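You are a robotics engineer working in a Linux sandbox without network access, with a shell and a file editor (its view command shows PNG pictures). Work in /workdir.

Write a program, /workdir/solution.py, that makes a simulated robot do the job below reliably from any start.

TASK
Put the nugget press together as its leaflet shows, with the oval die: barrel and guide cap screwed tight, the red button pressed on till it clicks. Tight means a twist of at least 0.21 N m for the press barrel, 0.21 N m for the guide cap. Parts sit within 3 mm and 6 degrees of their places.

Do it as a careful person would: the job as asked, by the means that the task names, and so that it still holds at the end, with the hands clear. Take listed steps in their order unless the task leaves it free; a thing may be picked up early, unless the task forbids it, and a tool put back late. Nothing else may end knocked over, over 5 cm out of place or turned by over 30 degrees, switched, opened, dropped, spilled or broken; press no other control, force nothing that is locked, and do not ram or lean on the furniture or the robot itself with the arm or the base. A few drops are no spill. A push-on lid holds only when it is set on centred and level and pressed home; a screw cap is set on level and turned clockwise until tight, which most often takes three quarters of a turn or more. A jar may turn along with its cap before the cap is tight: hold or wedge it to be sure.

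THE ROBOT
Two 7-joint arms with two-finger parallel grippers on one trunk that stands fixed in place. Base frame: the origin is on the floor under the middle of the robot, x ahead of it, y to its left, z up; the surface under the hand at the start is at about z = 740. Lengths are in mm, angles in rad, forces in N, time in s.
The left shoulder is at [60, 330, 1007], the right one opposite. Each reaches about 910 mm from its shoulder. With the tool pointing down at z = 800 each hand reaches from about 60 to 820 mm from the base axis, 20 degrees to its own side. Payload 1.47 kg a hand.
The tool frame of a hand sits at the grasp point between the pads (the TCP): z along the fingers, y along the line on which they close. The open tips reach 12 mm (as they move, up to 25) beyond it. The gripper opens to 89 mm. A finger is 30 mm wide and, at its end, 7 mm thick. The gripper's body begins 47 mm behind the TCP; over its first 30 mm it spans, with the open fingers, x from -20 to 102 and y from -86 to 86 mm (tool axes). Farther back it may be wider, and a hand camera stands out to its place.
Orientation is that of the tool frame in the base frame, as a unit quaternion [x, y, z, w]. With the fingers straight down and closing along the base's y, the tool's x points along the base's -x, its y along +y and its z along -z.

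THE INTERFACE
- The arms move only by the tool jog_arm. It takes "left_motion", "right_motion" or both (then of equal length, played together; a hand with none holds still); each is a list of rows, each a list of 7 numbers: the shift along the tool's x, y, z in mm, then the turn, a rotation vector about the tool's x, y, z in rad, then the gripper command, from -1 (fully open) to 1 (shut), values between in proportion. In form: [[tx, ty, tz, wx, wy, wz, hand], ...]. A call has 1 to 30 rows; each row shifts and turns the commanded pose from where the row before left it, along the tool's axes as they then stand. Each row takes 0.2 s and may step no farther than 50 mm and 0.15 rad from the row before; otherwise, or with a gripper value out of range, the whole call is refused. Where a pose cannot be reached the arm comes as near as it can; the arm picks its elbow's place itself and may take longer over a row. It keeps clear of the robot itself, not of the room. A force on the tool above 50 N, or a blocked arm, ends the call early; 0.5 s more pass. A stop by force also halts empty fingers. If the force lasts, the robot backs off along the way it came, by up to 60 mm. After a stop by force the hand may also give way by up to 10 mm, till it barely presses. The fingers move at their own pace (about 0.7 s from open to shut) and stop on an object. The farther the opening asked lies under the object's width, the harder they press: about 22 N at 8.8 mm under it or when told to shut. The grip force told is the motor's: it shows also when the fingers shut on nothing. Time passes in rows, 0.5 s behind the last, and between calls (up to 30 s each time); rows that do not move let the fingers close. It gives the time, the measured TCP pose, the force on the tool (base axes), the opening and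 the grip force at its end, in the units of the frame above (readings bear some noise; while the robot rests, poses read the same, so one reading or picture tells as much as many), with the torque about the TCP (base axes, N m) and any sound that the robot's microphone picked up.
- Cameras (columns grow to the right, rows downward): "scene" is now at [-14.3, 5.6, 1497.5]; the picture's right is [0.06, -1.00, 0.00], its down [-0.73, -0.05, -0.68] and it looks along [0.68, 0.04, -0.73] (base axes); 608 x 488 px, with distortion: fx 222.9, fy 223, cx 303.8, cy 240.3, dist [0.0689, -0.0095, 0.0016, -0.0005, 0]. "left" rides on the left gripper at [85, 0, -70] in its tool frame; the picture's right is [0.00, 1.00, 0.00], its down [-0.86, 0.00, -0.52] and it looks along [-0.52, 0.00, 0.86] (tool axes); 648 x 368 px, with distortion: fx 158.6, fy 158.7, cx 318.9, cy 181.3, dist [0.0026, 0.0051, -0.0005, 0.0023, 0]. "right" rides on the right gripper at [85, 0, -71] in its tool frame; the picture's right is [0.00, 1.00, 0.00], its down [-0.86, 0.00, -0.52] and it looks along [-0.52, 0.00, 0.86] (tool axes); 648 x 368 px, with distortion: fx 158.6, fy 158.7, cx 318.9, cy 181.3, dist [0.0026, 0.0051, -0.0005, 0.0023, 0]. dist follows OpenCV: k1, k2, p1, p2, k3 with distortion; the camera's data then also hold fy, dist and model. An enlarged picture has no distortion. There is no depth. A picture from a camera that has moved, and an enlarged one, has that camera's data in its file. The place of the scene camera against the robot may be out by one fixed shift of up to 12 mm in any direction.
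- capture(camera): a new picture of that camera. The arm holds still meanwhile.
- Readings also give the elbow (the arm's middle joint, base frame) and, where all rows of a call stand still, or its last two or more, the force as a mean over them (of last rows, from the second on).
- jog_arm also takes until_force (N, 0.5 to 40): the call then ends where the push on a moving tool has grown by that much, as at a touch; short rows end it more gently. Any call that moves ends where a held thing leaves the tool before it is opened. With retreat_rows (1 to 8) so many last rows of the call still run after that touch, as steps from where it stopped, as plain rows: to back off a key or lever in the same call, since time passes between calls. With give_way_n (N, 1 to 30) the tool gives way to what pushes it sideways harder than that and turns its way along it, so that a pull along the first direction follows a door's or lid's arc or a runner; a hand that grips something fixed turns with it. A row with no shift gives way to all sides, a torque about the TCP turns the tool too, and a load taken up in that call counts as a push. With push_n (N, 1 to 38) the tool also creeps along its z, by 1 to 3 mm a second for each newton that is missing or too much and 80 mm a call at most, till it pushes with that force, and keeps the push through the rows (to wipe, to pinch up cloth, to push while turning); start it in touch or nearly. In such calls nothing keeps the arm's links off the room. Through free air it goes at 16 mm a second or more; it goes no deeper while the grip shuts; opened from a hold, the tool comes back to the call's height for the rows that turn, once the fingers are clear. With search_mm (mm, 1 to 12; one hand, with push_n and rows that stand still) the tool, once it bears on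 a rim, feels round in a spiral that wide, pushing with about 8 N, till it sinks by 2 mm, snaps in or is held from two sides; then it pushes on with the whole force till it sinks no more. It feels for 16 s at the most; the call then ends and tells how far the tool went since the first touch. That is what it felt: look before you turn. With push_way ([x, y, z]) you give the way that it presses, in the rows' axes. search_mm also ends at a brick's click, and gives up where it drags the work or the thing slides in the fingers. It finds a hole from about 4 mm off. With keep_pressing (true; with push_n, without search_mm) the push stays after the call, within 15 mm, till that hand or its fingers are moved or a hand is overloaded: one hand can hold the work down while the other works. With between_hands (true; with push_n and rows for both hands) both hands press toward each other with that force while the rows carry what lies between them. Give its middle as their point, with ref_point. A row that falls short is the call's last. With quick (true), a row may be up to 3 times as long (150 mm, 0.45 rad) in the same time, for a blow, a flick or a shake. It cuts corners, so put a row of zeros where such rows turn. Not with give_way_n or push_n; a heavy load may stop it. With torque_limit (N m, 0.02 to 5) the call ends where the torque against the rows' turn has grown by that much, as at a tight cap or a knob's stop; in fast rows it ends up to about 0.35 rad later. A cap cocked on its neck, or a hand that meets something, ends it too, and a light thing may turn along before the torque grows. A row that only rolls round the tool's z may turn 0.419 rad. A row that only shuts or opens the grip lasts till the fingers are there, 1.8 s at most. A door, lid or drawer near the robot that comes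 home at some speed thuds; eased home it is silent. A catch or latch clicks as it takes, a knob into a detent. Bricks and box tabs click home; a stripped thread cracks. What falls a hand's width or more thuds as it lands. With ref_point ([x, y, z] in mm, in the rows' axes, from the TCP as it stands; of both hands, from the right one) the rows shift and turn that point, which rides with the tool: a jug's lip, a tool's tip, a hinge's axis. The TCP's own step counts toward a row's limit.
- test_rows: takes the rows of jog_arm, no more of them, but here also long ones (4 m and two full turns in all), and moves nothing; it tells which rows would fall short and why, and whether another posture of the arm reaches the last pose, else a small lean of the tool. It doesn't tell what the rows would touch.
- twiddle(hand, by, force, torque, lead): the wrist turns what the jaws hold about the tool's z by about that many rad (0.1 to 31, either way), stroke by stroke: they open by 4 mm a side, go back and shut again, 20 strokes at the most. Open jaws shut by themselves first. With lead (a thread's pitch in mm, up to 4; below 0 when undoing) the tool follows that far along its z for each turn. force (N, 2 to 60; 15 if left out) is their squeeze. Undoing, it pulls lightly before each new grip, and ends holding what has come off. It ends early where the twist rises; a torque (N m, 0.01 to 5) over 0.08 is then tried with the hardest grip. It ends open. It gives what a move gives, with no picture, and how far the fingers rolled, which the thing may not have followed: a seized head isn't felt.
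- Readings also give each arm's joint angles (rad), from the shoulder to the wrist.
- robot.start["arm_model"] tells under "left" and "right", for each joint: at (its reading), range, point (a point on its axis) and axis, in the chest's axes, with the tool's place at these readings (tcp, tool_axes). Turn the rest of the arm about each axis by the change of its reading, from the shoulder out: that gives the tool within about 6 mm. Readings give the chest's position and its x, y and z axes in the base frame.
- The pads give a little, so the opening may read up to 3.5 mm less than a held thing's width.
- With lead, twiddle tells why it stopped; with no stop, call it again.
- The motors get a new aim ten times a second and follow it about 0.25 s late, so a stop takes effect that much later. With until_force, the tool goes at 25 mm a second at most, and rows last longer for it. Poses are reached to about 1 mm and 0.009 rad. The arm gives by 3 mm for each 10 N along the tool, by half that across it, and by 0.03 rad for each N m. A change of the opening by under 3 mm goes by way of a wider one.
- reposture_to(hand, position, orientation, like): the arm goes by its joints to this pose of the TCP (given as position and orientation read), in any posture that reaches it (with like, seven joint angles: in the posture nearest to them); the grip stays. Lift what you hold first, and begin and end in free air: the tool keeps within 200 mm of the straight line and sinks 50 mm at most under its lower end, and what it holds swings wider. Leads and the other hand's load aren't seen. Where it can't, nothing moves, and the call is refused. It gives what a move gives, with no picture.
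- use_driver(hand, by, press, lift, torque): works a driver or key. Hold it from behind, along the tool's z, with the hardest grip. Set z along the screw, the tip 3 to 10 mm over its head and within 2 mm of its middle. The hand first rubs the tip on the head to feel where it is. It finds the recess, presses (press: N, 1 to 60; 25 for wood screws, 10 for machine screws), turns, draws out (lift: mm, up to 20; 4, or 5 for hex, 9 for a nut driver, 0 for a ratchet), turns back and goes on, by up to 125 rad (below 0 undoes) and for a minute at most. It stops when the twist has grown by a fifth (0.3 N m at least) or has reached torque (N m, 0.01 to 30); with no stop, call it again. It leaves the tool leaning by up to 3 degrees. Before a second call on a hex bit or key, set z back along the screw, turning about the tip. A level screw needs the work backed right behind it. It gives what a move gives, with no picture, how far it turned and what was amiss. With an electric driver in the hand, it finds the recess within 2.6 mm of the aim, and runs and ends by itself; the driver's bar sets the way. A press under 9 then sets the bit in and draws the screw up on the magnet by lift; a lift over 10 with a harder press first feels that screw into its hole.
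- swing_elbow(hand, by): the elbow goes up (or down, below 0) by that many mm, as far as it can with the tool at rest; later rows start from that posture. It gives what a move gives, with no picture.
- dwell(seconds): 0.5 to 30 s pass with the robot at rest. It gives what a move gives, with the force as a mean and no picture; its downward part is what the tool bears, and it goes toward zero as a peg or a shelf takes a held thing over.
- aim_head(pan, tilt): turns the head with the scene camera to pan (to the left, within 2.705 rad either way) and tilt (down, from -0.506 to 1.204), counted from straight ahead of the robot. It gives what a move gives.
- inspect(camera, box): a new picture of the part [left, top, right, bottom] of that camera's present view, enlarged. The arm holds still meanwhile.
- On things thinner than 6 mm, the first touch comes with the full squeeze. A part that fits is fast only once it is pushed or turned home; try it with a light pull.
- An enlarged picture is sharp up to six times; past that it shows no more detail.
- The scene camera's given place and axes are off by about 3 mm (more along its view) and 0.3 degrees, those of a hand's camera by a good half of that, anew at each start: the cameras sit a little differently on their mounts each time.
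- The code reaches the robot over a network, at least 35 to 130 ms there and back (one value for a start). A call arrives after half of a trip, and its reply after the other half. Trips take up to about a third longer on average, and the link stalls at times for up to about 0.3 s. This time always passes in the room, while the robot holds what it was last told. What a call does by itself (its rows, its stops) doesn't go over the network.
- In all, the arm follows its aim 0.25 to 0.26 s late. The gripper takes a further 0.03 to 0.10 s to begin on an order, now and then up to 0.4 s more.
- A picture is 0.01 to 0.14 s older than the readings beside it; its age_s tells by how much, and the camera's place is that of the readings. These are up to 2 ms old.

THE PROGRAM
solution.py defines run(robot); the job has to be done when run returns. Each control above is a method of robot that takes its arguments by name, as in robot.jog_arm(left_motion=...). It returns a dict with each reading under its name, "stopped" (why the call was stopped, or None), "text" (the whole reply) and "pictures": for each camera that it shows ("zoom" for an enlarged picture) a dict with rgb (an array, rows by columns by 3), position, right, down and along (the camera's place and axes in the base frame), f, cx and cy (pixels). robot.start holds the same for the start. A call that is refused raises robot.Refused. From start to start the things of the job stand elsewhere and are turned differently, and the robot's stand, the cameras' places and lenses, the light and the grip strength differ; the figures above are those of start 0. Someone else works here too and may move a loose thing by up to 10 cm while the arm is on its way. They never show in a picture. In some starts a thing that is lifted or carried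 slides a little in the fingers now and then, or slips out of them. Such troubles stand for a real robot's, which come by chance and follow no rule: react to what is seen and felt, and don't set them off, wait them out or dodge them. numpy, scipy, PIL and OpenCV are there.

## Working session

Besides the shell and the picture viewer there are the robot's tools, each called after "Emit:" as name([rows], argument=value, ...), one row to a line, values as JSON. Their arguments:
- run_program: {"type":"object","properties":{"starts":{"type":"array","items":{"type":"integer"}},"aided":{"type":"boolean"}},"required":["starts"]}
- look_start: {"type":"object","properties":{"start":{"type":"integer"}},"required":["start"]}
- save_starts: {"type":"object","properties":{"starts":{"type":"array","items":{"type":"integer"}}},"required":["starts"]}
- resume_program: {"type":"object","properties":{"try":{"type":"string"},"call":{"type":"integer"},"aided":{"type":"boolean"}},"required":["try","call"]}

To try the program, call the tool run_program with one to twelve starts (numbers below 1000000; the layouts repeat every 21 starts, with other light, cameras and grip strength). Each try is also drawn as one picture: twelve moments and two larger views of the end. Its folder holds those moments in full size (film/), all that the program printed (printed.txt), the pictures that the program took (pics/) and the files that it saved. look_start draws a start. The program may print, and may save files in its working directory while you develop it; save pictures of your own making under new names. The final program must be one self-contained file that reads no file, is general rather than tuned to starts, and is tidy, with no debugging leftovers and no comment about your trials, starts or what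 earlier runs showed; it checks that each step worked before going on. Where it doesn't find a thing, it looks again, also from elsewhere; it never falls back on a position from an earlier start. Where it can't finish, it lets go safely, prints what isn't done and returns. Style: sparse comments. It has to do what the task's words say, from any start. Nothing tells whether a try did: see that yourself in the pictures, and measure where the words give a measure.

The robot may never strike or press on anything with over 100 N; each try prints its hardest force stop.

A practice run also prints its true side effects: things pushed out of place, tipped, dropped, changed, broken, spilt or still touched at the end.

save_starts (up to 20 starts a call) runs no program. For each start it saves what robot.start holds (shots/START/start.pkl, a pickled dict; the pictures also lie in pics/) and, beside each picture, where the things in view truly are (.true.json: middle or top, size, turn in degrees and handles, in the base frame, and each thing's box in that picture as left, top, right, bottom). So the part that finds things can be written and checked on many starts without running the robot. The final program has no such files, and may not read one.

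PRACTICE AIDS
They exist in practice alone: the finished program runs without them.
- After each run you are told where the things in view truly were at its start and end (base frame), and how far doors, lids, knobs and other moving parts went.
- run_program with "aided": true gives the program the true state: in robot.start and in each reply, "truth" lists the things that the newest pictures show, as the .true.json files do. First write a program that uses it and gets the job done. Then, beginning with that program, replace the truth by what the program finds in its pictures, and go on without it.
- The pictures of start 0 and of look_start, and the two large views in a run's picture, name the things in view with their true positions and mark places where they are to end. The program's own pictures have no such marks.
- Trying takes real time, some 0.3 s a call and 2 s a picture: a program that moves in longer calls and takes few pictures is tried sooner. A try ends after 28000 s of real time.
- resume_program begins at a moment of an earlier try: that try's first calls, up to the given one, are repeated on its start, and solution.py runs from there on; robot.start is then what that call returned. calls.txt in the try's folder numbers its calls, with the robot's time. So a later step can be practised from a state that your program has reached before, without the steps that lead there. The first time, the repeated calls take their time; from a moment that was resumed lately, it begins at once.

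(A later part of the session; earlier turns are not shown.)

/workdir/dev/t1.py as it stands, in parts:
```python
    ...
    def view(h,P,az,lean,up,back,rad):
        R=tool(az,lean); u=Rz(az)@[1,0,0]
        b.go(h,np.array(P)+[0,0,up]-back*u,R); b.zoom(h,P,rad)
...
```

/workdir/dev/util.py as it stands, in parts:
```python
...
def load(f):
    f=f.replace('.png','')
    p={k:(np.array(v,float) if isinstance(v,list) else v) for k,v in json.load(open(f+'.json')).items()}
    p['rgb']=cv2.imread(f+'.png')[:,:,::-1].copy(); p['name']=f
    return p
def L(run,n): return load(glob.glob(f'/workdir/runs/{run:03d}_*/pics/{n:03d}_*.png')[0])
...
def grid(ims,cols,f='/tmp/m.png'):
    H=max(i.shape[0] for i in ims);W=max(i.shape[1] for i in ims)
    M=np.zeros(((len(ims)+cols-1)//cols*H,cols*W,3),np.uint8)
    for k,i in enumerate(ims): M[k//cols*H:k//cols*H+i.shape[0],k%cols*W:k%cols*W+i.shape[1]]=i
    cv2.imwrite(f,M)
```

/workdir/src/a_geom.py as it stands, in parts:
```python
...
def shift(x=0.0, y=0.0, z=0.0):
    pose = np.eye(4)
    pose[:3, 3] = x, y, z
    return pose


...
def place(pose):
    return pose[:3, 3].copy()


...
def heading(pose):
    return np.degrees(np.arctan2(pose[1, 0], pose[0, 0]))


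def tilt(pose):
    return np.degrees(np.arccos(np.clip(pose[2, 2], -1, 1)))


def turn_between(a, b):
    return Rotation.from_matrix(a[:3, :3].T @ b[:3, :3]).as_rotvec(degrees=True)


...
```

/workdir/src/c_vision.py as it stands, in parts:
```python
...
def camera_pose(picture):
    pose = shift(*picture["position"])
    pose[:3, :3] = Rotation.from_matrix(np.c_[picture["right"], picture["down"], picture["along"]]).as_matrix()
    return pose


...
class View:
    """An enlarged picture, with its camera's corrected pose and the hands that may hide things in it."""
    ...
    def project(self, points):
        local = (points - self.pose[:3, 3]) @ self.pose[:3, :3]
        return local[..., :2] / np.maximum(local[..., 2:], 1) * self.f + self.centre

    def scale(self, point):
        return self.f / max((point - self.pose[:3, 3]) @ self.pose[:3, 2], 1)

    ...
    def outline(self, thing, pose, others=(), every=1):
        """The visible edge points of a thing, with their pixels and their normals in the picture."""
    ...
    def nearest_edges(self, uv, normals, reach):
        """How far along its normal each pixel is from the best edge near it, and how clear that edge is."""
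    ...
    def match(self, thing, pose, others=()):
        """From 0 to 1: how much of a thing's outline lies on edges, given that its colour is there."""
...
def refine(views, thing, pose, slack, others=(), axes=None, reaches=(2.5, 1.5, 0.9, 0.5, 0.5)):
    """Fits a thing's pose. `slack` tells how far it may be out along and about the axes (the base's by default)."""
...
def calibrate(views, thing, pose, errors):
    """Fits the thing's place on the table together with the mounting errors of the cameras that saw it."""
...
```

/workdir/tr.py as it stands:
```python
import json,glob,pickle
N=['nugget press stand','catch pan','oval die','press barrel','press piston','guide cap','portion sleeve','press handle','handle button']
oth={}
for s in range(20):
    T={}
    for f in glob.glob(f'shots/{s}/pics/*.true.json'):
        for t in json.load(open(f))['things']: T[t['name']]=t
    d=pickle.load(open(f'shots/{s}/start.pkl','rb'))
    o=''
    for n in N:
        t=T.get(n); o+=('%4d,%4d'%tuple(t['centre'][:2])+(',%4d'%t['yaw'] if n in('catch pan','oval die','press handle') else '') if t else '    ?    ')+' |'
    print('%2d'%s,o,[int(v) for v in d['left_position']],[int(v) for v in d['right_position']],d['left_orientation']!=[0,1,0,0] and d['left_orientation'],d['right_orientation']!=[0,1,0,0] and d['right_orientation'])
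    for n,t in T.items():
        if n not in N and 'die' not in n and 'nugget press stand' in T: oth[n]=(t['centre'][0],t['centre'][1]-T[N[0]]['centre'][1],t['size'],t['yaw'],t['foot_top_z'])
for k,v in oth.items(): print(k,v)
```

```bash
cd /workdir && cat dev/lib0.py && cat dev/util.py && cat dev/mont.py && ls dev runs shots && python tr.py
```

```text
import numpy as np, cv2, pickle
from scipy.spatial.transform import Rotation as Rot
np.set_printoptions(precision=2,suppress=True,linewidth=160)
DOWN=np.diag([-1.,1,-1])
def Rz(a): return Rot.from_euler('z',a,degrees=True).as_matrix()
def Ry(a): return Rot.from_euler('y',a,degrees=True).as_matrix()
def Rx(a): return Rot.from_euler('x',a,degrees=True).as_matrix()
def project(pic,P):
    d=np.atleast_2d(P)-pic['position']
    x,y,z=d@pic['right'],d@pic['down'],d@pic['along']
    x,y=x/z,y/z
    if pic.get('dist') is not None:
        k1,k2,p1,p2,k3=pic['dist']; r2=x*x+y*y; s=1+k1*r2+k2*r2**2+k3*r2**3
        x,y=x*s+2*p1*x*y+p2*(r2+2*x*x),y*s+p1*(r2+2*y*y)+2*p2*x*y
    return np.stack([pic['cx']+pic['f']*x,pic['cy']+pic.get('fy',pic['f'])*y],-1)
class Bot:
    def __init__(s,robot):
        s.r=robot; s.last=robot.start
        s.grip={'left':-1.,'right':-1.}
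    def pose(s,h):
        return np.array(s.last[h+'_position'],float),Rot.from_quat(s.last[h+'_orientation']).as_matrix()
    def call(s,name,**kw):
        r=getattr(s.r,name)(**kw)
        if 'left_position' in r: s.last=r
        return r
    def rows(s,h,p,R,step=40,rot=0.14,start=None,n=None):
        p0,R0=start or s.pose(h)
        w=Rot.from_matrix(R0.T@R).as_rotvec(); d=np.array(p,float)-p0
        n=n or max(1,int(np.ceil(max(np.linalg.norm(d)/step,np.linalg.norm(w)/rot))))
        out=[]
        for i in range(n):
            Ri=R0@Rot.from_rotvec(w*i/n).as_matrix()
            out.append([*map(float,Ri.T@d/n),*map(float,w/n),s.grip[h]])
        return out
    def go(s,h,p,R=None,step=40,rot=0.14,**kw):
        if R is None: R=s.pose(h)[1]
        rows=s.rows(h,p,R,step,rot)
        for i in range(0,len(rows),30):
            r=s.call('jog_arm',**{h+'_motion':rows[i:i+30]},**kw)
            if r['stopped']: break
        q,Q=s.pose(h)
        print('go',h,np.array(p,float),'->',q,'rot err %.3f'%np.linalg.norm(Rot.from_matrix(Q.T@R).as_rotvec()),'F',r[h+'_contact_force'],'T',r[h+'_wrist_torque'],'w',r[h+'_grip_width'],r['stopped'])
        return r
    def width(s,h,w,n=1):
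        s.grip[h]=float(np.clip(1-2*w/89,-1,1))
        r=s.call('jog_arm',**{h+'_motion':[[0,0,0,0,0,0,s.grip[h]]]*n})
        print('width',h,w,'->',r[h+'_grip_width'],r[h+'_grip_force'],'F',r[h+'_contact_force'],'T',r[h+'_wrist_torque'],r[h+'_position'])
        return r
    def cam(s,h):
        return s.r.capture(camera=h)['pictures'][h]
    def zoom(s,h,P,rad,pic=None):
        pic=pic or s.cam(h)
        uv=project(pic,P)[0]; d=(np.array(P)-pic['position'])@pic['along']
        H,W=pic['rgb'].shape[:2]
        b=rad*pic['f']/d; a=b*W/H
        box=[max(0,uv[0]-a),max(0,uv[1]-b),min(W,uv[0]+a),min(H,uv[1]+b)]
        return s.r.inspect(camera=h,box=[int(v) for v in box])['pictures']['zoom']
CAM=np.array([85.,0,-70])
def viewpose(P,dist,elev,az=0,off=31.1):
    # hand camera at dist from P, elev degrees above level; P is seen 'off' degrees from the tool axis
    d=Rz(az)@np.array([np.cos(np.radians(elev)),0,-np.sin(np.radians(elev))])
    R=Rz(az)@Ry(-(90-elev-off))@DOWN
    return np.array(P)-d*dist-R@CAM,R
def tool(az,lean): return Rz(az)@Ry(-lean)@np.diag([1.,-1,-1])
SH={'left':np.array([60,330,1007.]),'right':np.array([60,-330,1007.])}
def stretch(h,p,R):
    z=R[:,2]; d=SH[h]-(np.array(p)-246.8*z); a=d@z
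    return np.hypot(a,np.linalg.norm(d-a*z)-76)
def tipdepth(w): return np.interp(w,[0,20,40,60,75,89],[25,25,23.5,20,16.5,12])
def corner(w,az,lean):
    # lower pad corner from TCP
    return tool(az,lean)@np.array([-15,0,tipdepth(w)])
def truth(b,cam='scene',names=None):
    r=b.r.capture(camera=cam)
    T={t['name']:t for t in r.get('truth',[])}
    for n in names or []:
        t=T.get(n); print('  T',n,t and (t['centre'],t['yaw'],t['tilt'],t['foot_top_z']))
    return T
def extra(r):
    keep=[l for l in r['text'].split('\n') if not l.startswith(('stopped in row','clock','left_','right_','chest','head','left joints','right joints'))]
    if keep: print('   >>',keep)
def fine(b,h,p,R):
    b.go(h,p,R); 
    for i in range(2):
        if np.linalg.norm(b.pose(h)[0]-p)<.6: break
        b.go(h,p,R)
def dw(b,h):
    r=b.call('dwell',seconds=1); print('  dwell',r[h+'_position'],r[h+'_contact_force'],r[h+'_wrist_torque'],r[h+'_grip_width'],r[h+'_grip_force']); return r
LIKE=[0.19,-0.3,0.0,2.4,0.2,0.5,-0.3]
def home(b,h):
    s=1 if h=='left' else -1
    r=b.call('reposture_to',hand=h,position=[500,s*290,980],orientation=[float(v) for v in Rot.from_matrix(tool(-s*15,20)).as_quat()],like=LIKE)
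    print('home',h,r[h+'_position'],r[h+'_joint angles'],r['clock']); extra(r)
class Bot2(Bot):
    def __init__(s,robot):
        super().__init__(robot); s.cmd={h:s.pose(h) for h in SH}
        for h in SH: s.grip[h]=1. if s.last[h+'_grip_force']>5 else 1-2*s.last[h+'_grip_width']/89
        s.grip={h:float(np.clip(g,-1,1)) for h,g in s.grip.items()}
    def go(s,h,p,R=None,step=40,rot=0.14,say=False,**kw):
        if R is None: R=s.cmd[h][1]
        p=np.array(p,float); p0,R0=s.cmd[h]
        rows=s.rows(h,p,R,step,rot,start=s.cmd[h])
        for i in range(0,len(rows),30):
            r=s.call('jog_arm',**{h+'_motion':rows[i:i+30]},**kw)
            if r['stopped']: break
        q,Q=s.pose(h); s.cmd[h]=(p,R)
        if r['stopped']:
            d=p-p0; s.cmd[h]=(p0+d*np.clip((q-p0)@d/(d@d+1e-9),0,1),R)
        if 'push_n' in kw: s.cmd[h]=(q,R)
        if say or r['stopped'] or kw or np.linalg.norm(q-p)>3:
            print('go',h[0],p,'->',q,'F',r[h+'_contact_force'],'T',r[h+'_wrist_torque'],'w',r[h+'_grip_width'],(r['stopped'] or '')[:18])
            extra(r)
        return r
    def fine(s,h,p,R=None):
        s.go(h,p,R)
        for i in range(3):
            e=p-s.pose(h)[0]
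            if np.linalg.norm(e)<.6: break
            s.go(h,s.cmd[h][0]+e*.8)
        print('fine',h[0],p,'err',s.pose(h)[0]-p,i)
    def rel(s,h,d,**kw): return s.go(h,s.cmd[h][0]+d,**kw)
    def turn(s,h,c,deg,dz=0,rot=.08,**kw):
        p0,R0=s.cmd[h]; n=int(np.ceil(abs(np.radians(deg))/rot)); rows=[]; p,R=p0,R0
        c=np.array([c[0],c[1],0])
        for i in range(1,n+1):
            Q=Rz(deg*i/n); p1=c+Q@(p0-c)+[0,0,dz*i/n]; R1=Q@R0
            rows.append([*map(float,R.T@(p1-p)),*map(float,Rot.from_matrix(R.T@R1).as_rotvec()),s.grip[h]]); p,R=p1,R1
        r=s.call('jog_arm',**{h+'_motion':rows},**kw); s.cmd[h]=(p,R)
        q,Q=s.pose(h); a=np.degrees(Rot.from_matrix(Q@R0.T).as_rotvec()[2])
        if r['stopped'] or 'push_n' in kw or 'give_way_n' in kw: s.cmd[h]=(q,Rz(a)@R0)
        print('turn %.0f got %.1f'%(deg,a),q,'F',r[h+'_contact_force'],'T',r[h+'_wrist_torque'],'w',r[h+'_grip_width']); extra(r)
        return r
import sys,json,cv2,numpy as np,glob
sys.path.insert(0,'/workdir/dev')
from lib0 import project,Rz,Ry,Rx,Rot
np.set_printoptions(precision=2,suppress=True,linewidth=160)
def load(f):
    f=f.replace('.png','')
    p={k:(np.array(v,float) if isinstance(v,list) else v) for k,v in json.load(open(f+'.json')).items()}
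    p['rgb']=cv2.imread(f+'.png')[:,:,::-1].copy(); p['name']=f
    return p
def L(run,n): return load(glob.glob(f'/workdir/runs/{run:03d}_*/pics/{n:03d}_*.png')[0])
def ray(p,u,v,flip=True):
    H,W=p['rgb'].shape[:2]
    if flip: u,v=W-1-u%W,H-1-v%H
    d=p['along']+p['right']*(u-p['cx'])/p['f']+p['down']*(v-p['cy'])/p.get('fy',p['f'])
    return d/np.linalg.norm(d)
def bp(p,u,v,val,ax=2,flip=True):
    d=ray(p,u,v,flip); return p['position']+d*(val-p['position'][ax])/d[ax]
def tri(*a,flip=True):
    A=0;b=0
    for p,u,v in a:
        d=ray(p,u,v,flip); M=np.eye(3)-np.outer(d,d); A=A+M; b=b+M@p['position']
    return np.linalg.solve(A,b)
def circ(c,r,z,n=90):
    a=np.linspace(0,2*np.pi,n); return np.stack([c[0]+r*np.cos(a),c[1]+r*np.sin(a),0*a+z],1)
def draw(p,curves,s=2,flip=True,gain=1.0,dots=False):
    im=cv2.resize(np.clip(p['rgb'][:,:,::-1]*gain,0,255).astype(np.uint8),None,fx=s,fy=s,interpolation=cv2.INTER_CUBIC)
    for c in curves:
        uv=(project(p,c)+.5)*s-.5
        if dots:
            for q in uv: cv2.circle(im,(int(round(q[0])),int(round(q[1]))),1,(255,255,0),-1)
        else: cv2.polylines(im,[np.round(uv*16).astype(np.int32)],False,(255,255,0),1,cv2.LINE_AA,4)
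    return np.ascontiguousarray(im[::-1,::-1]) if flip else im
def grid(ims,cols,f='/tmp/m.png'):
    H=max(i.shape[0] for i in ims);W=max(i.shape[1] for i in ims)
    M=np.zeros(((len(ims)+cols-1)//cols*H,cols*W,3),np.uint8)
    for k,i in enumerate(ims): M[k//cols*H:k//cols*H+i.shape[0],k%cols*W:k%cols*W+i.shape[1]]=i
    cv2.imwrite(f,M)
import sys,cv2,numpy as np
out,cols=sys.argv[1],int(sys.argv[2]); fs=sys.argv[3:]
flip=False; sc=1
while fs[0].startswith('-'):
    if fs[0]=='-f': flip=True
    if fs[0].startswith('-s'): sc=float(fs[0][2:])
    fs=fs[1:]
ims=[cv2.imread(f) for f in fs]
if flip: ims=[np.ascontiguousarray(i[::-1,::-1]) for i in ims]
if sc!=1: ims=[cv2.resize(i,None,fx=sc,fy=sc,interpolation=cv2.INTER_AREA if sc<1 else cv2.INTER_CUBIC) for i in ims]
H=max(i.shape[0] for i in ims);W=max(i.shape[1] for i in ims)
rows=(len(ims)+cols-1)//cols
M=np.zeros((rows*H,cols*W,3),np.uint8)
for k,(i,f) in enumerate(zip(ims,fs)):
    cv2.putText(i,f.split('/')[-1][:-4],(3,12),0,.4,(0,255,255),1)
    M[k//cols*H:k//cols*H+i.shape[0],k%cols*W:k%cols*W+i.shape[1]]=i
cv2.imwrite(out,M)
dev:
lib0.py
mont.py
t1.py
util.py

runs:
002_start0
003_start0
004_start0
005_start0
006_start0
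007_start0
008_start0
009_start0
010_start0
011_start0
012_start0
013_start0

shots:
0
1
10
11
12
13
14
15
16
17
18
19
2
3
4
5
6
7
8
9
 0  713,  30 | 722,-132, -93 | 608, 189, -57 | 704, 158 | 735, 253 | 584, -89 | 559,-181 | 691,-207,  -6 | 603,-159 | [445, 126, 1018] [425, -183, 1078] False False
 1  713, -70 | 707,-238,-103 | 566,  51, -75 | 688,  49 | 709, 159 | 555,-185 | 535, -34 | 571,-277, -21 | 711,-328 | [490, 88, 1092] [408, -218, 1079] False False
 2  713,  30 | 727,-127, -97 | 558, 139, -74 | 727, 156 | 711, 241 | 577,  14 | 559,-132 | 725,-212,  -4 | 637,-132 | [442, 133, 1018] [412, -209, 1074] False False
 3     ?     | 720,-112, -86 | 582, 164, -86 | 729, 156 | 736, 255 | 581, -19 | 721,-189 | 581,-235,-168 | 599,  67 | [415, 203, 1080] [405, -223, 1055] False False
 4     ?     | 721,-213, -92 | 589,  35, -59 | 552, -83 | 696,  60 | 597,-221 | 613,-323 | 777,-307,   1 | 525,-265 | [388, 47, 1084] [418, -327, 1073] False False
 5     ?     | 701,   2, -85 | 569, 220, -74 | 699, 255 | 676, 353 | 589,   6 | 516,  -8 | 655, -73,   6 | 597, 102 | [391, 247, 1094] [377, -105, 1070] False False
 6     ?     | 669,-102, -91 | 593, 189, -77 | 734, 161 | 708, 250 | 525,  -3 | 608, 117 | 736,-231, 168 | 757,-131 | [357, 161, 1100] [362, -148, 1087] False False
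 7  713,  80 | 708, -64, -93 | 601, 234, -49 | 581,  75 | 706, 265 | 554, -42 | 556,-107 | 734,-171, -36 | 620, -91 | [466, 223, 1032] [435, -157, 1047] False [0.0, 1.0, 0.0, 0.001]
 8  713, -70 | 691,-203,-104 | 577,  33, -78 | 742,  61 | 734, 143 | 567, -88 | 636,-303 | 720,-308,  -6 | 586,-156 | [380, 94, 1075] [437, -252, 1016] False False
 9     ?     | 685,-130, -68 | 598, 137, -70 | 715, 157 | 721, 251 | 544,-158 | 546,  39 | 638,-231,-170 | 590, -75 | [461, 654, 991] [409, -216, 1088] False [-0.001, 1.0, 0.0, 0.0]
10  713,  30 | 683,-111, -76 | 593, 129, -70 | 688, 171 | 758, 252 | 565, -89 | 543, -20 | 694,-196,   4 | 815,-231 | [444, 129, 1036] [365, -141, 1092] False False
11     ?     | 723,-107, -81 | 600, 163, -56 | 575,  36 | 725, 249 | 590,-121 | 758, 145 | 713,-203,   2 | 613,-233 | [378, 100, 1066] [401, -230, 1064] False False
12  713, -20 | 730,-151, -92 | 584, 105, -63 | 706,  99 | 674, 182 | 586,-101 | 513, -21 | 680,-260,-168 | 540,-174 | [436, 153, 1060] [419, -194, 1048] False [0.0, 1.0, 0.0, 0.001]
13  713,  30 | 689, -95, -89 | 597, 153, -67 | 691, 151 | 727, 242 | 684,-189 | 812,-234 | 576,  36,  35 | 619,-195 | [470, 253, 1016] [433, -162, 1037] [-0.001, 1.0, 0.0, 0.001] False
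14  713, -70 | 719,-212, -89 | 629,  55, -72 | 582, -80 | 728,  87 | 553,-181 | 636,-220 | 722,-306,-163 | 542,-267 | [443, 133, 1001] [427, -320, 1034] False [-0.001, 1.0, 0.0, 0.0]
15  713,  30 | 730,-128, -88 | 595, 180, -60 | 738, 157 | 728, 243 | 571,  -2 | 643,-154 | 724,-203,-174 | 549,-199 | [420, 194, 1024] [411, -212, 1065] False False
16  713, -70 | 706,-199, -86 | 580,  62, -72 | 539, -61 | 713, 128 | 581,-173 | 605, -92 | 711,-282,  -3 | 623,-281 | [451, 102, 999] [365, -284, 1094] False [-0.001, 1.0, 0.0, 0.0]
17  713,  30 | 697,-133, -91 | 598, 137, -70 | 572,  18 | 719, 168 | 551,-104 | 528, 134 | 656,-227, 179 | 564,-208 | [432, 164, 1041] [465, -275, 1018] False False
18  713,  30 | 711, -94, -97 | 565, 149, -72 | 721, 171 | 744, 256 | 575,-158 | 564, -53 | 724,-201,  -6 | 612, -48 | [443, 132, 1052] [421, -192, 1081] False False
19     ?     | 678,-207, -88 | 566,  68, -69 | 719,  49 | 694, 158 | 553,-152 | 559, -67 | 664,-277,-180 | 565,-259 | [376, 105, 1065] [393, -243, 1059] False False
party box cover (628.0, -402.0, [313.0, 183.0, 34.0], 0.0, [740.0, 774.0])
enamel pot cover (598.0, 410.0, [116.0, 116.0, 42.0], -90.0, [740.0, 782.0])
gauze strainer (726.0, 332.0, [116.0, 116.0, 24.0], -90.0, [740.0, 764.0])
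gold divider (568.0, -567.0, [4.0, 169.0, 44.0], -90.0, [746.0, 790.0])
oil filter pot (723.0, 495.0, [154.0, 113.0, 100.0], -90.0, [740.0, 840.0])
divider holder (568.0, -552.0, [52.0, 100.0, 18.0], -90.0, [740.0, 758.0])
```

View /workdir/start0/pics/000_scene.png

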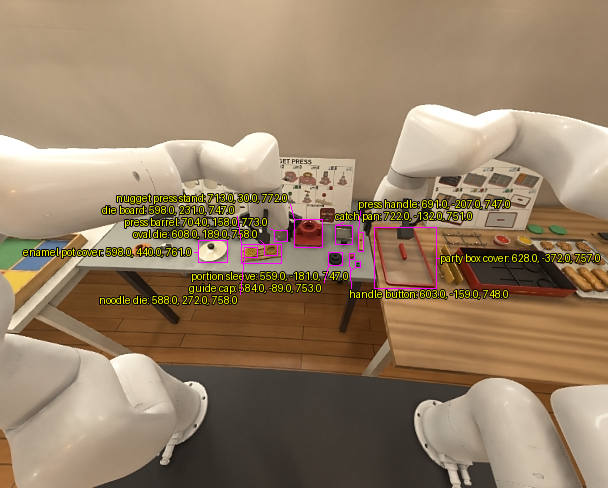

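```bash
cd /workdir && cat dev/t1.py && ls runs/013_start0 runs/013_start0/pics | head -120 && cat runs/013_start0/pics/012_*.json && python dev/mont.py /tmp/m.png 2 runs/013_start0/pics/00[678]_*.png
```

```text
def run(robot):
    b=Bot2(robot)
    ring=np.array([723,30,790.])
    def view(h,P,az,lean,up,back,rad):
        R=tool(az,lean); u=Rz(az)@[1,0,0]
        b.go(h,np.array(P)+[0,0,up]-back*u,R); b.zoom(h,P,rad)
    for h,s in (('left',1),('right',-1)):
        home(b,h); b.cmd[h]=(np.array([500,s*290,980.]),tool(-s*15,20)); b.go(h,[400,s*480,1000])
    for box in ([190,170,330,282],[280,170,420,282],[200,150,420,326]): robot.inspect(camera='scene',box=box)
    h='left'
    view(h,ring,-25,35,200,120,80); view(h,ring,35,35,95,10,70); view(h,ring,-25,35,70,0,70); view(h,ring,-80,35,95,10,70);view(h,ring,-25,55,90,90,70)
    b.go(h,[600,150,1000],tool(-20,35)); b.zoom(h,[660,180,740],170)
    for P,rad in (([608,189,758],40),([704,158,790],45),([735,253,780],60)):
        for az,lean,up,back in ((-15,35,150,0),(20,50,130,90)): view(h,P,az,lean,up,back,rad)
    b.go(h,[400,480,1000],tool(-15,20))
    h='right'
    view(h,ring,25,35,200,120,80); view(h,ring,-25,35,95,10,70); view(h,ring,25,35,70,0,70); view(h,ring,75,35,95,10,70)
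    b.go(h,[600,-130,1000],tool(20,35)); b.zoom(h,[660,-140,740],170)
    for P,rad in (([722,-132,755],70),([691,-207,750],65),([584,-89,755],42),([603,-159,750],22),([559,-181,750],22)):
        for az,lean,up,back in ((0,35,90,0),(35,50,80,80)): view(h,P,az,lean,up,back,rad)
runs/013_start0:
calls.txt
film
film.png
pics
printed.txt
solution.py

runs/013_start0/pics:
000_left.json
000_left.png
000_right.json
000_right.png
000_scene.json
000_scene.png
006_zoom.json
006_zoom.png
007_zoom.json
007_zoom.png
008_zoom.json
008_zoom.png
011_left.json
011_left.png
012_zoom.json
012_zoom.png
015_left.json
015_left.png
016_zoom.json
016_zoom.png
018_left.json
018_left.png
019_zoom.json
019_zoom.png
022_left.json
022_left.png
023_zoom.json
023_zoom.png
025_left.json
025_left.png
026_zoom.json
026_zoom.png
028_left.json
028_left.png
029_zoom.json
029_zoom.png
032_left.json
032_left.png
033_zoom.json
033_zoom.png
035_left.json
035_left.png
036_zoom.json
036_zoom.png
038_left.json
038_left.png
039_zoom.json
039_zoom.png
042_left.json
042_left.png
043_zoom.json
043_zoom.png
045_left.json
045_left.png
046_zoom.json
046_zoom.png
048_left.json
048_left.png
049_zoom.json
049_zoom.png
053_right.json
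053_right.png
054_zoom.json
054_zoom.png
057_right.json
057_right.png
058_zoom.json
058_zoom.png
060_right.json
060_right.png
061_zoom.json
061_zoom.png
063_right.json
063_right.png
064_zoom.json
064_zoom.png
067_right.json
067_right.png
068_zoom.json
068_zoom.png
070_right.json
070_right.png
071_zoom.json
071_zoom.png
073_right.json
073_right.png
074_zoom.json
074_zoom.png
077_right.json
077_right.png
078_zoom.json
078_zoom.png
080_right.json
080_right.png
081_zoom.json
081_zoom.png
083_right.json
083_right.png
084_zoom.json
084_zoom.png
087_right.json
087_right.png
088_zoom.json
088_zoom.png
090_right.json
090_right.png
091_zoom.json
091_zoom.png
093_right.json
093_right.png
094_zoom.json
{"position": [641.3, 69.8, 1098.2], "right": [-0.4229, -0.9061, 0.0032], "down": [-0.9041, 0.4217, -0.0695], "along": [0.0616, -0.0322, -0.9976], "f": 719.1, "cx": 326.8, "cy": 348.0, "age_s": 0.104}
```

View /tmp/m.png

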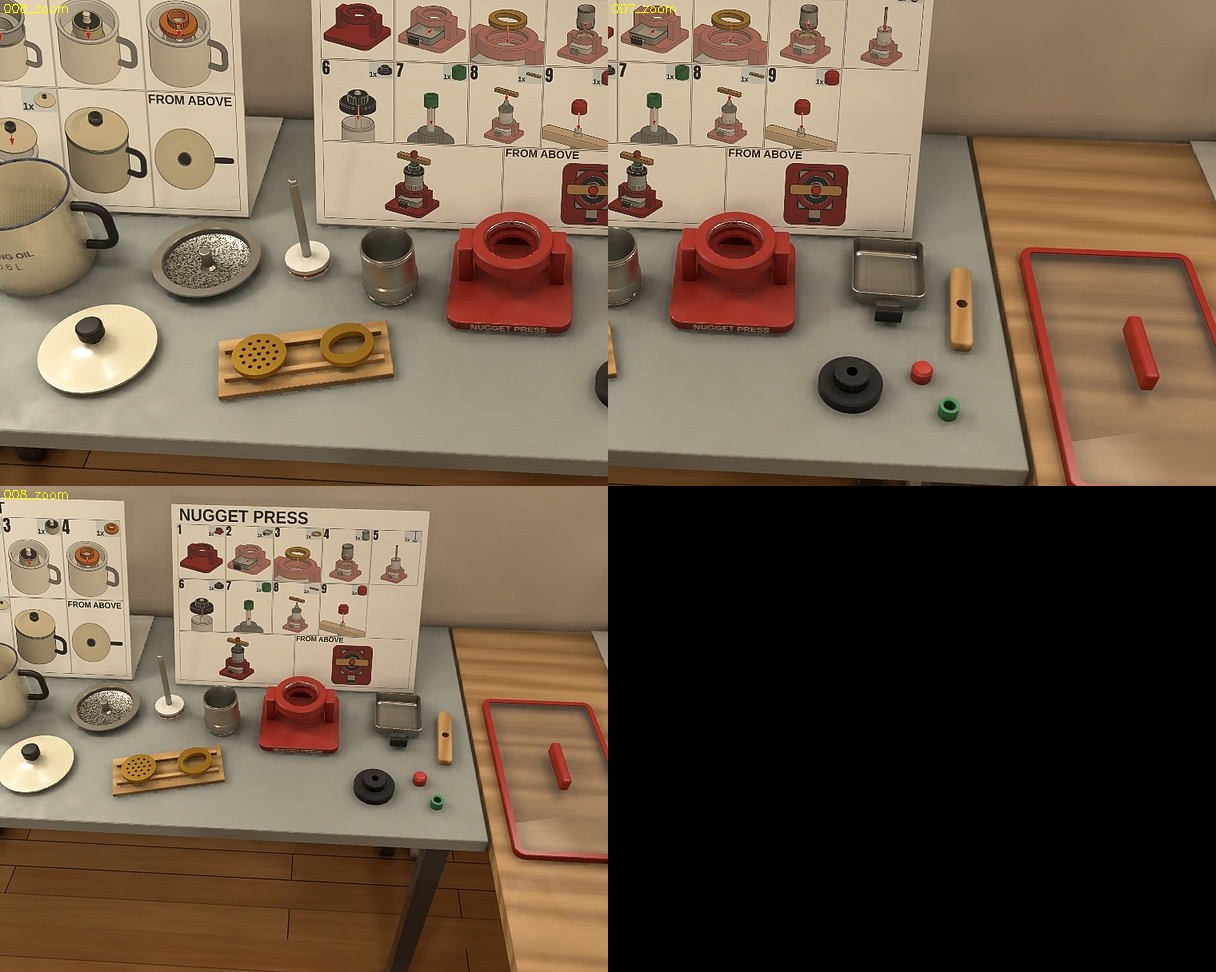

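```bash
cd /workdir && cat > /tmp/a.py <<'E'
import cv2,numpy as np,sys
sys.path.insert(0,'dev')
from util import *
ims=[]
for s in range(20):
    im=cv2.imread(f'shots/{s}/pics/000_scene.png')
    p=load(f'shots/{s}/pics/000_scene.png')
    uv=project(p,[650,30,740])[0].astype(int)
    im=im[uv[1]-60:uv[1]+60,uv[0]-120:uv[0]+120]
    ims.append(cv2.resize(im,None,fx=1.25,fy=1.25,interpolation=cv2.INTER_CUBIC))
grid(ims,4)
E
python /tmp/a.py
```

```text
(no output)
```

View /tmp/m.png

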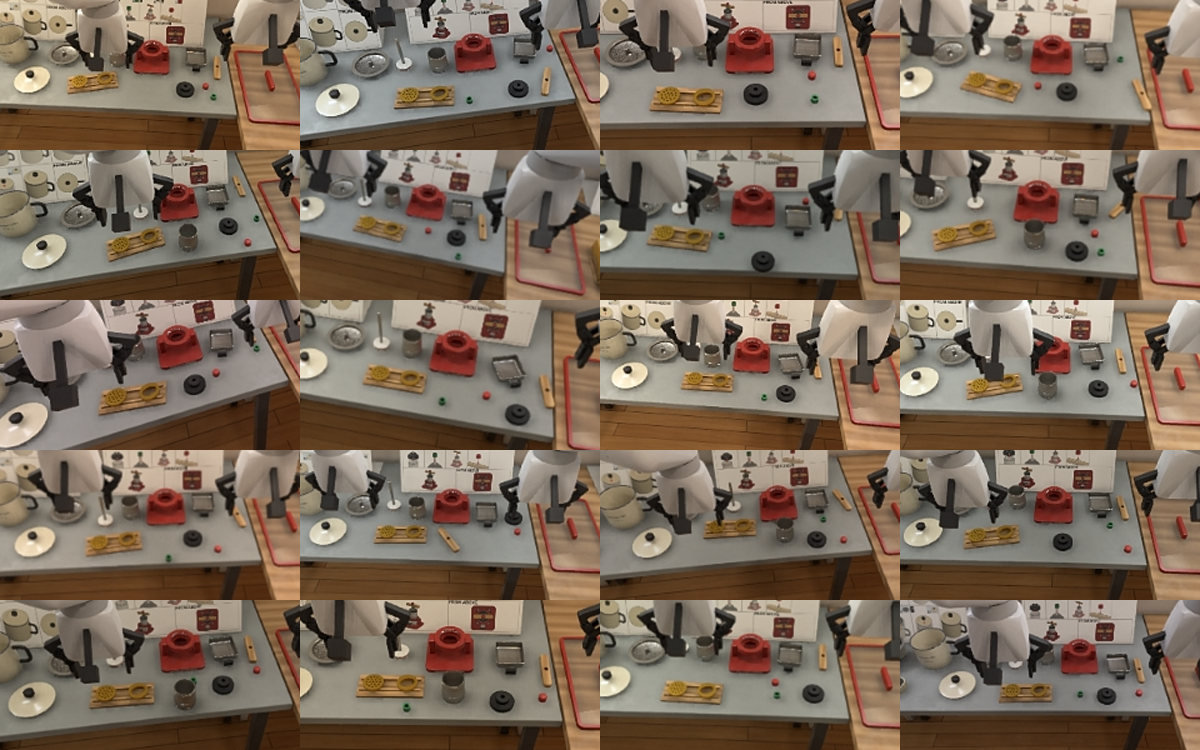

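```bash
cd /workdir && cat > dev/S.py <<'E'
# loads src/*.py into one namespace for offline tests
import glob,sys,json,time
sys.path.insert(0,'/workdir/dev')
for _f in sorted(glob.glob('/workdir/src/*.py')):
    exec(compile(open(_f).read(),_f,'exec'),globals())
from util import L,load,grid
np.set_printoptions(precision=2,suppress=True,linewidth=170)
def P(pose): return np.r_[place(pose),heading(pose),tilt(pose)]
def overlay(view,items,s=2,crop=None,flip=True,gain=1.0,others=True):
    im=cv2.resize(np.clip(view.rgb[:,:,::-1]*gain,0,255).astype(np.uint8),None,fx=s,fy=s,interpolation=cv2.INTER_CUBIC)
    allu=[]
    for k,(thing,pose) in enumerate(items):
        pts,uv,n=view.outline(thing,pose,[it for j,it in enumerate(items) if j!=k] if others else ())
        if not len(pts): continue
        sc=view.scale(pts.mean(0))
        miss,clear=view.nearest_edges(uv,n,max(1.5,.5*sc))
        for q,m,c in zip((uv+.5)*s-.5,miss,clear):
            col=(0,255,0) if c>.4 and abs(m)<max(.8,.3*sc) else (255,0,255)
            cv2.circle(im,(int(round(q[0]*8)),int(round(q[1]*8))),7,col,-1,cv2.LINE_AA,3)
        allu.append(uv*s)
    if crop and allu:
        u=np.vstack(allu); c=(u.min(0)+u.max(0))/2
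        x0=int(np.clip(c[0]-crop[0]/2,0,max(0,im.shape[1]-crop[0])));y0=int(np.clip(c[1]-crop[1]/2,0,max(0,im.shape[0]-crop[1])))
        im=im[y0:y0+crop[1],x0:x0+crop[0]]
    return np.ascontiguousarray(im[::-1,::-1]) if flip and view.camera!='scene' else np.ascontiguousarray(im)
CAMT=np.eye(4); CAMT[:3,3]=85,0,-70.5; CAMT[:3,:3]=Rotation.from_matrix(np.c_[[0,1,0],[-.856,0,-.517],[-.517,0,.856]]).as_matrix()
def V(run,n,cam,err=np.eye(4),grey=(135,132,122),opening=89):
    p=L(run,n)
    hands=[] if cam=='scene' else [(camera_pose(p)@inv(CAMT),opening)]
    return View(p,cam,err,np.array(grey,np.float32),hands)
E
cat > /tmp/a.py <<'E'
import sys; sys.path.insert(0,'/workdir/dev')
from S import *
views=[V(13,n,'left') for n in (12,16,19,23,26)]+[V(13,n,'right') for n in (54,58,61,64)]
for v in views: print(np.median(v.rgb.reshape(-1,3),0), v.scale(np.array([723,30,790])))
errors={c:np.eye(4) for c in ('left','right')}
t=time.time()
pose=calibrate(views,STAND,shift(720,32,740),errors)
print(time.time()-t,P(pose))
for c in errors: print(c,place(errors[c]),turn_between(np.eye(4),errors[c]))
for v in views: print(v.match(STAND,pose), P(refine([v],STAND,pose,FLAT)))
grid([overlay(v,[(STAND,pose)],1) for v in views[:6]],2)
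import pickle; pickle.dump(errors,open('/tmp/err.pkl','wb'))
E
python /tmp/a.py
```

```text
[128. 104.  95.] 2.2917992984551763
[105.  64.  56.] 2.6537575531022286
[106.  59.  52.] 2.6503681083293786
[127.  66.  58.] 2.635720054926985
[126.  85.  77.] 2.630861319722272
[125.  93.  83.] 2.2870540934904473
[125.   77.5  69. ] 2.634319150971145
[107.  59.  50.] 2.637479889103741
[136.  92.  82.] 2.6284831558040267
14.807973623275757 [723.52  29.64 740.    -0.52   0.  ]
left [-1.29  2.33 -1.14] [0.22 0.35 0.49]
right [-0.54  0.16 -0.7 ] [-0.15  0.06  0.56]
0.38263529539108276 [723.47  29.62 740.    -0.9    0.  ]
0.3081994354724884 [723.53  29.86 740.    -0.58   0.  ]
0.3313300609588623 [723.54  29.52 740.    -0.24   0.  ]
0.33583927154541016 [723.57  29.52 740.    -0.58   0.  ]
0.32187721133232117 [723.51  29.84 740.     0.13   0.  ]
0.4058271646499634 [723.32  29.71 740.    -0.42   0.  ]
0.26647770404815674 [723.8   29.59 740.     0.02   0.  ]
0.33112406730651855 [723.72  29.61 740.    -0.52   0.  ]
0.37538090348243713 [723.62  29.54 740.    -0.37   0.  ]
```

View /tmp/m.png

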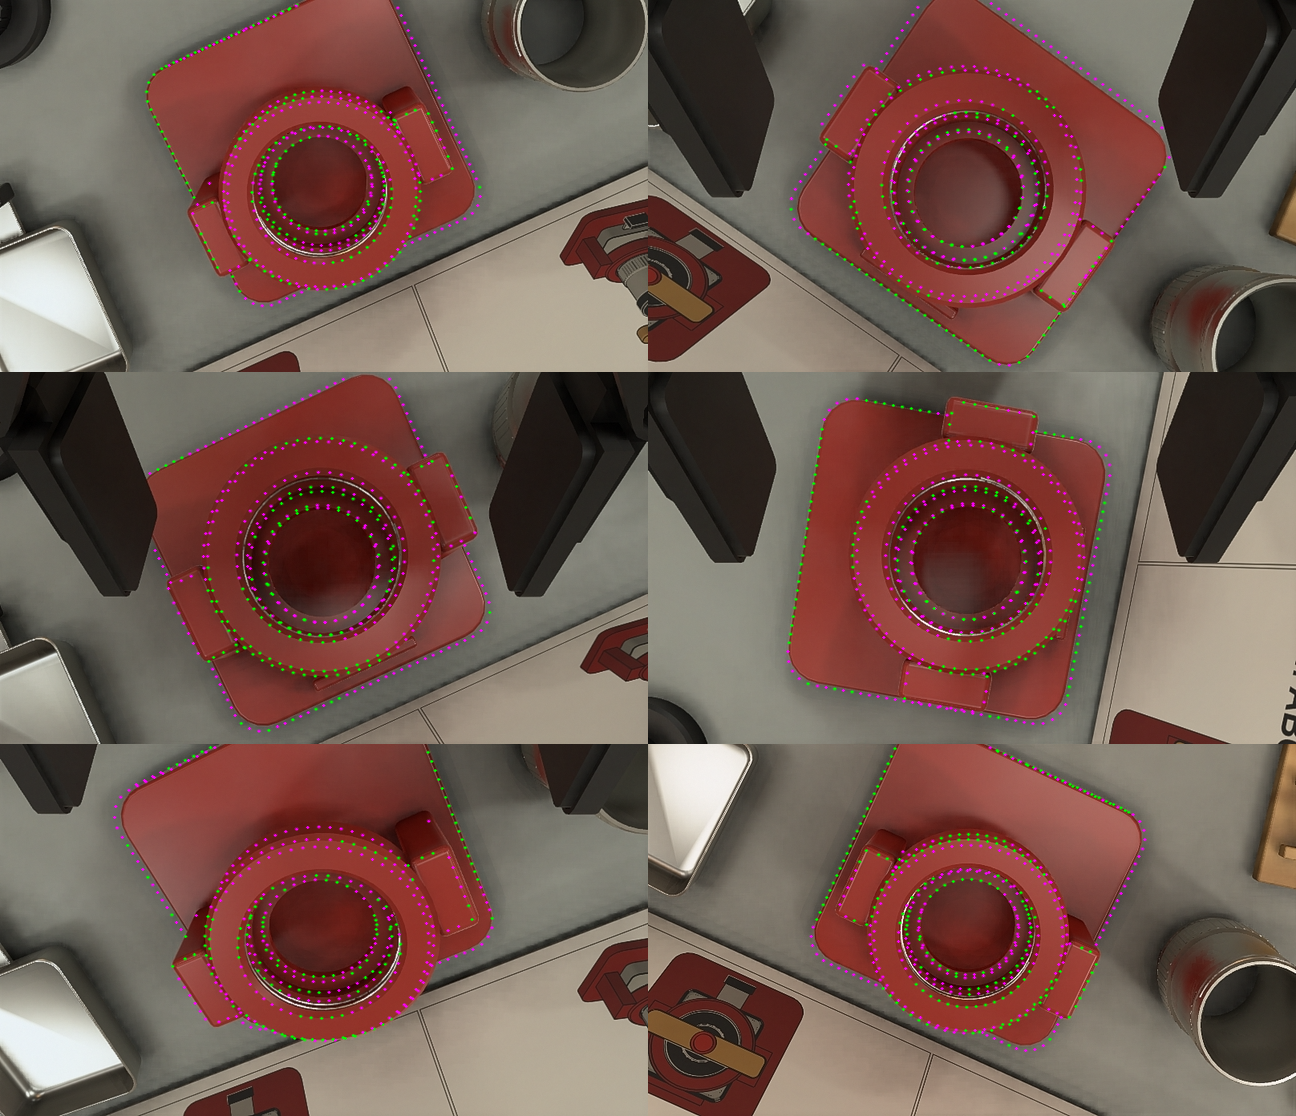

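```bash
cd /workdir && python - <<'E'
import json,glob
seen={}
for f in sorted(glob.glob('shots/0/pics/*.true.json')):
    d=json.load(open(f))
    if isinstance(d,dict): print(d.keys()); d=d.get('things',d)
    for t in d:
        if t['name'] not in seen: seen[t['name']]=t; print({k:v for k,v in t.items() if k!='box'})
E
cat > /tmp/a.py <<'E'
import sys; sys.path.insert(0,'/workdir/dev')
from S import *
ims=[]
for n in (19,61):
    p=L(13,n); im=cv2.resize(np.clip(p['rgb'][:,:,::-1]*1.4,0,255).astype(np.uint8)[::-1,::-1][:,140:510],None,fx=1.7,fy=1.7,interpolation=cv2.INTER_CUBIC); ims.append(im)
for n in (13,16):
    p=L(4,n); im=cv2.resize(np.clip(p['rgb'][:,:,::-1]*1.4,0,255).astype(np.uint8),None,fx=1,fy=1,interpolation=cv2.INTER_CUBIC); ims.append(im)
grid(ims,2)
E
python /tmp/a.py
```

```text
dict_keys(['time_s', 'things'])
{'name': 'catch pan', 'centre': [722.0, -132.0, 751.0], 'size': [76.0, 111.0, 23.0], 'yaw': -93.0, 'tilt': 0, 'foot_top_z': [740.0, 763.0]}
{'name': 'oval die', 'centre': [608.0, 189.0, 758.0], 'size': [53.0, 53.0, 6.0], 'yaw': -57.0, 'tilt': 0, 'foot_top_z': [755.0, 761.0]}
{'name': 'press piston', 'centre': [735.0, 253.0, 801.0], 'size': [48.0, 48.0, 122.0], 'yaw': -86.0, 'tilt': 0, 'foot_top_z': [740.0, 862.0]}
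{'name': 'portion sleeve', 'centre': [559.0, -181.0, 747.0], 'size': [19.0, 18.0, 14.0], 'yaw': 176.0, 'tilt': 0, 'foot_top_z': [740.0, 754.0]}
{'name': 'press handle', 'centre': [691.0, -207.0, 747.0], 'size': [108.0, 22.0, 14.0], 'yaw': -6.0, 'tilt': 0, 'foot_top_z': [740.0, 754.0]}
{'name': 'press barrel', 'centre': [704.0, 158.0, 773.0], 'size': [59.0, 59.0, 66.0], 'yaw': -88.0, 'tilt': 0, 'foot_top_z': [740.0, 806.0]}
{'name': 'guide cap', 'centre': [584.0, -89.0, 753.0], 'size': [63.0, 63.0, 26.0], 'yaw': 85.0, 'tilt': 0, 'foot_top_z': [740.0, 766.0]}
{'name': 'handle button', 'centre': [603.0, -159.0, 748.0], 'size': [21.0, 21.0, 16.0], 'yaw': 33.0, 'tilt': 0, 'foot_top_z': [740.0, 756.0]}
{'name': 'die board', 'centre': [598.0, 231.0, 747.0], 'size': [170.0, 72.0, 15.0], 'yaw': -77.0, 'tilt': 0, 'foot_top_z': [740.0, 755.0]}
{'name': 'noodle die', 'centre': [588.0, 272.0, 758.0], 'size': [53.0, 53.0, 6.0], 'yaw': -77.0, 'tilt': 0, 'foot_top_z': [755.0, 761.0]}
{'name': 'nugget press stand', 'centre': [713.0, 30.0, 772.0], 'size': [130.0, 130.0, 64.0], 'yaw': -90.0, 'tilt': 0, 'foot_top_z': [740.0, 804.0]}
{'name': 'party box cover', 'centre': [628.0, -372.0, 757.0], 'size': [313.0, 183.0, 34.0], 'yaw': 0.0, 'tilt': 0, 'foot_top_z': [740.0, 774.0], 'handles': [[628.0, -372.0, 764.0]]}
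{'name': 'enamel pot cover', 'centre': [598.0, 440.0, 761.0], 'size': [116.0, 116.0, 42.0], 'yaw': -90.0, 'tilt': 0, 'foot_top_z': [740.0, 782.0]}
dict_keys(['time_s', 'things'])
dict_keys(['time_s', 'things'])
```

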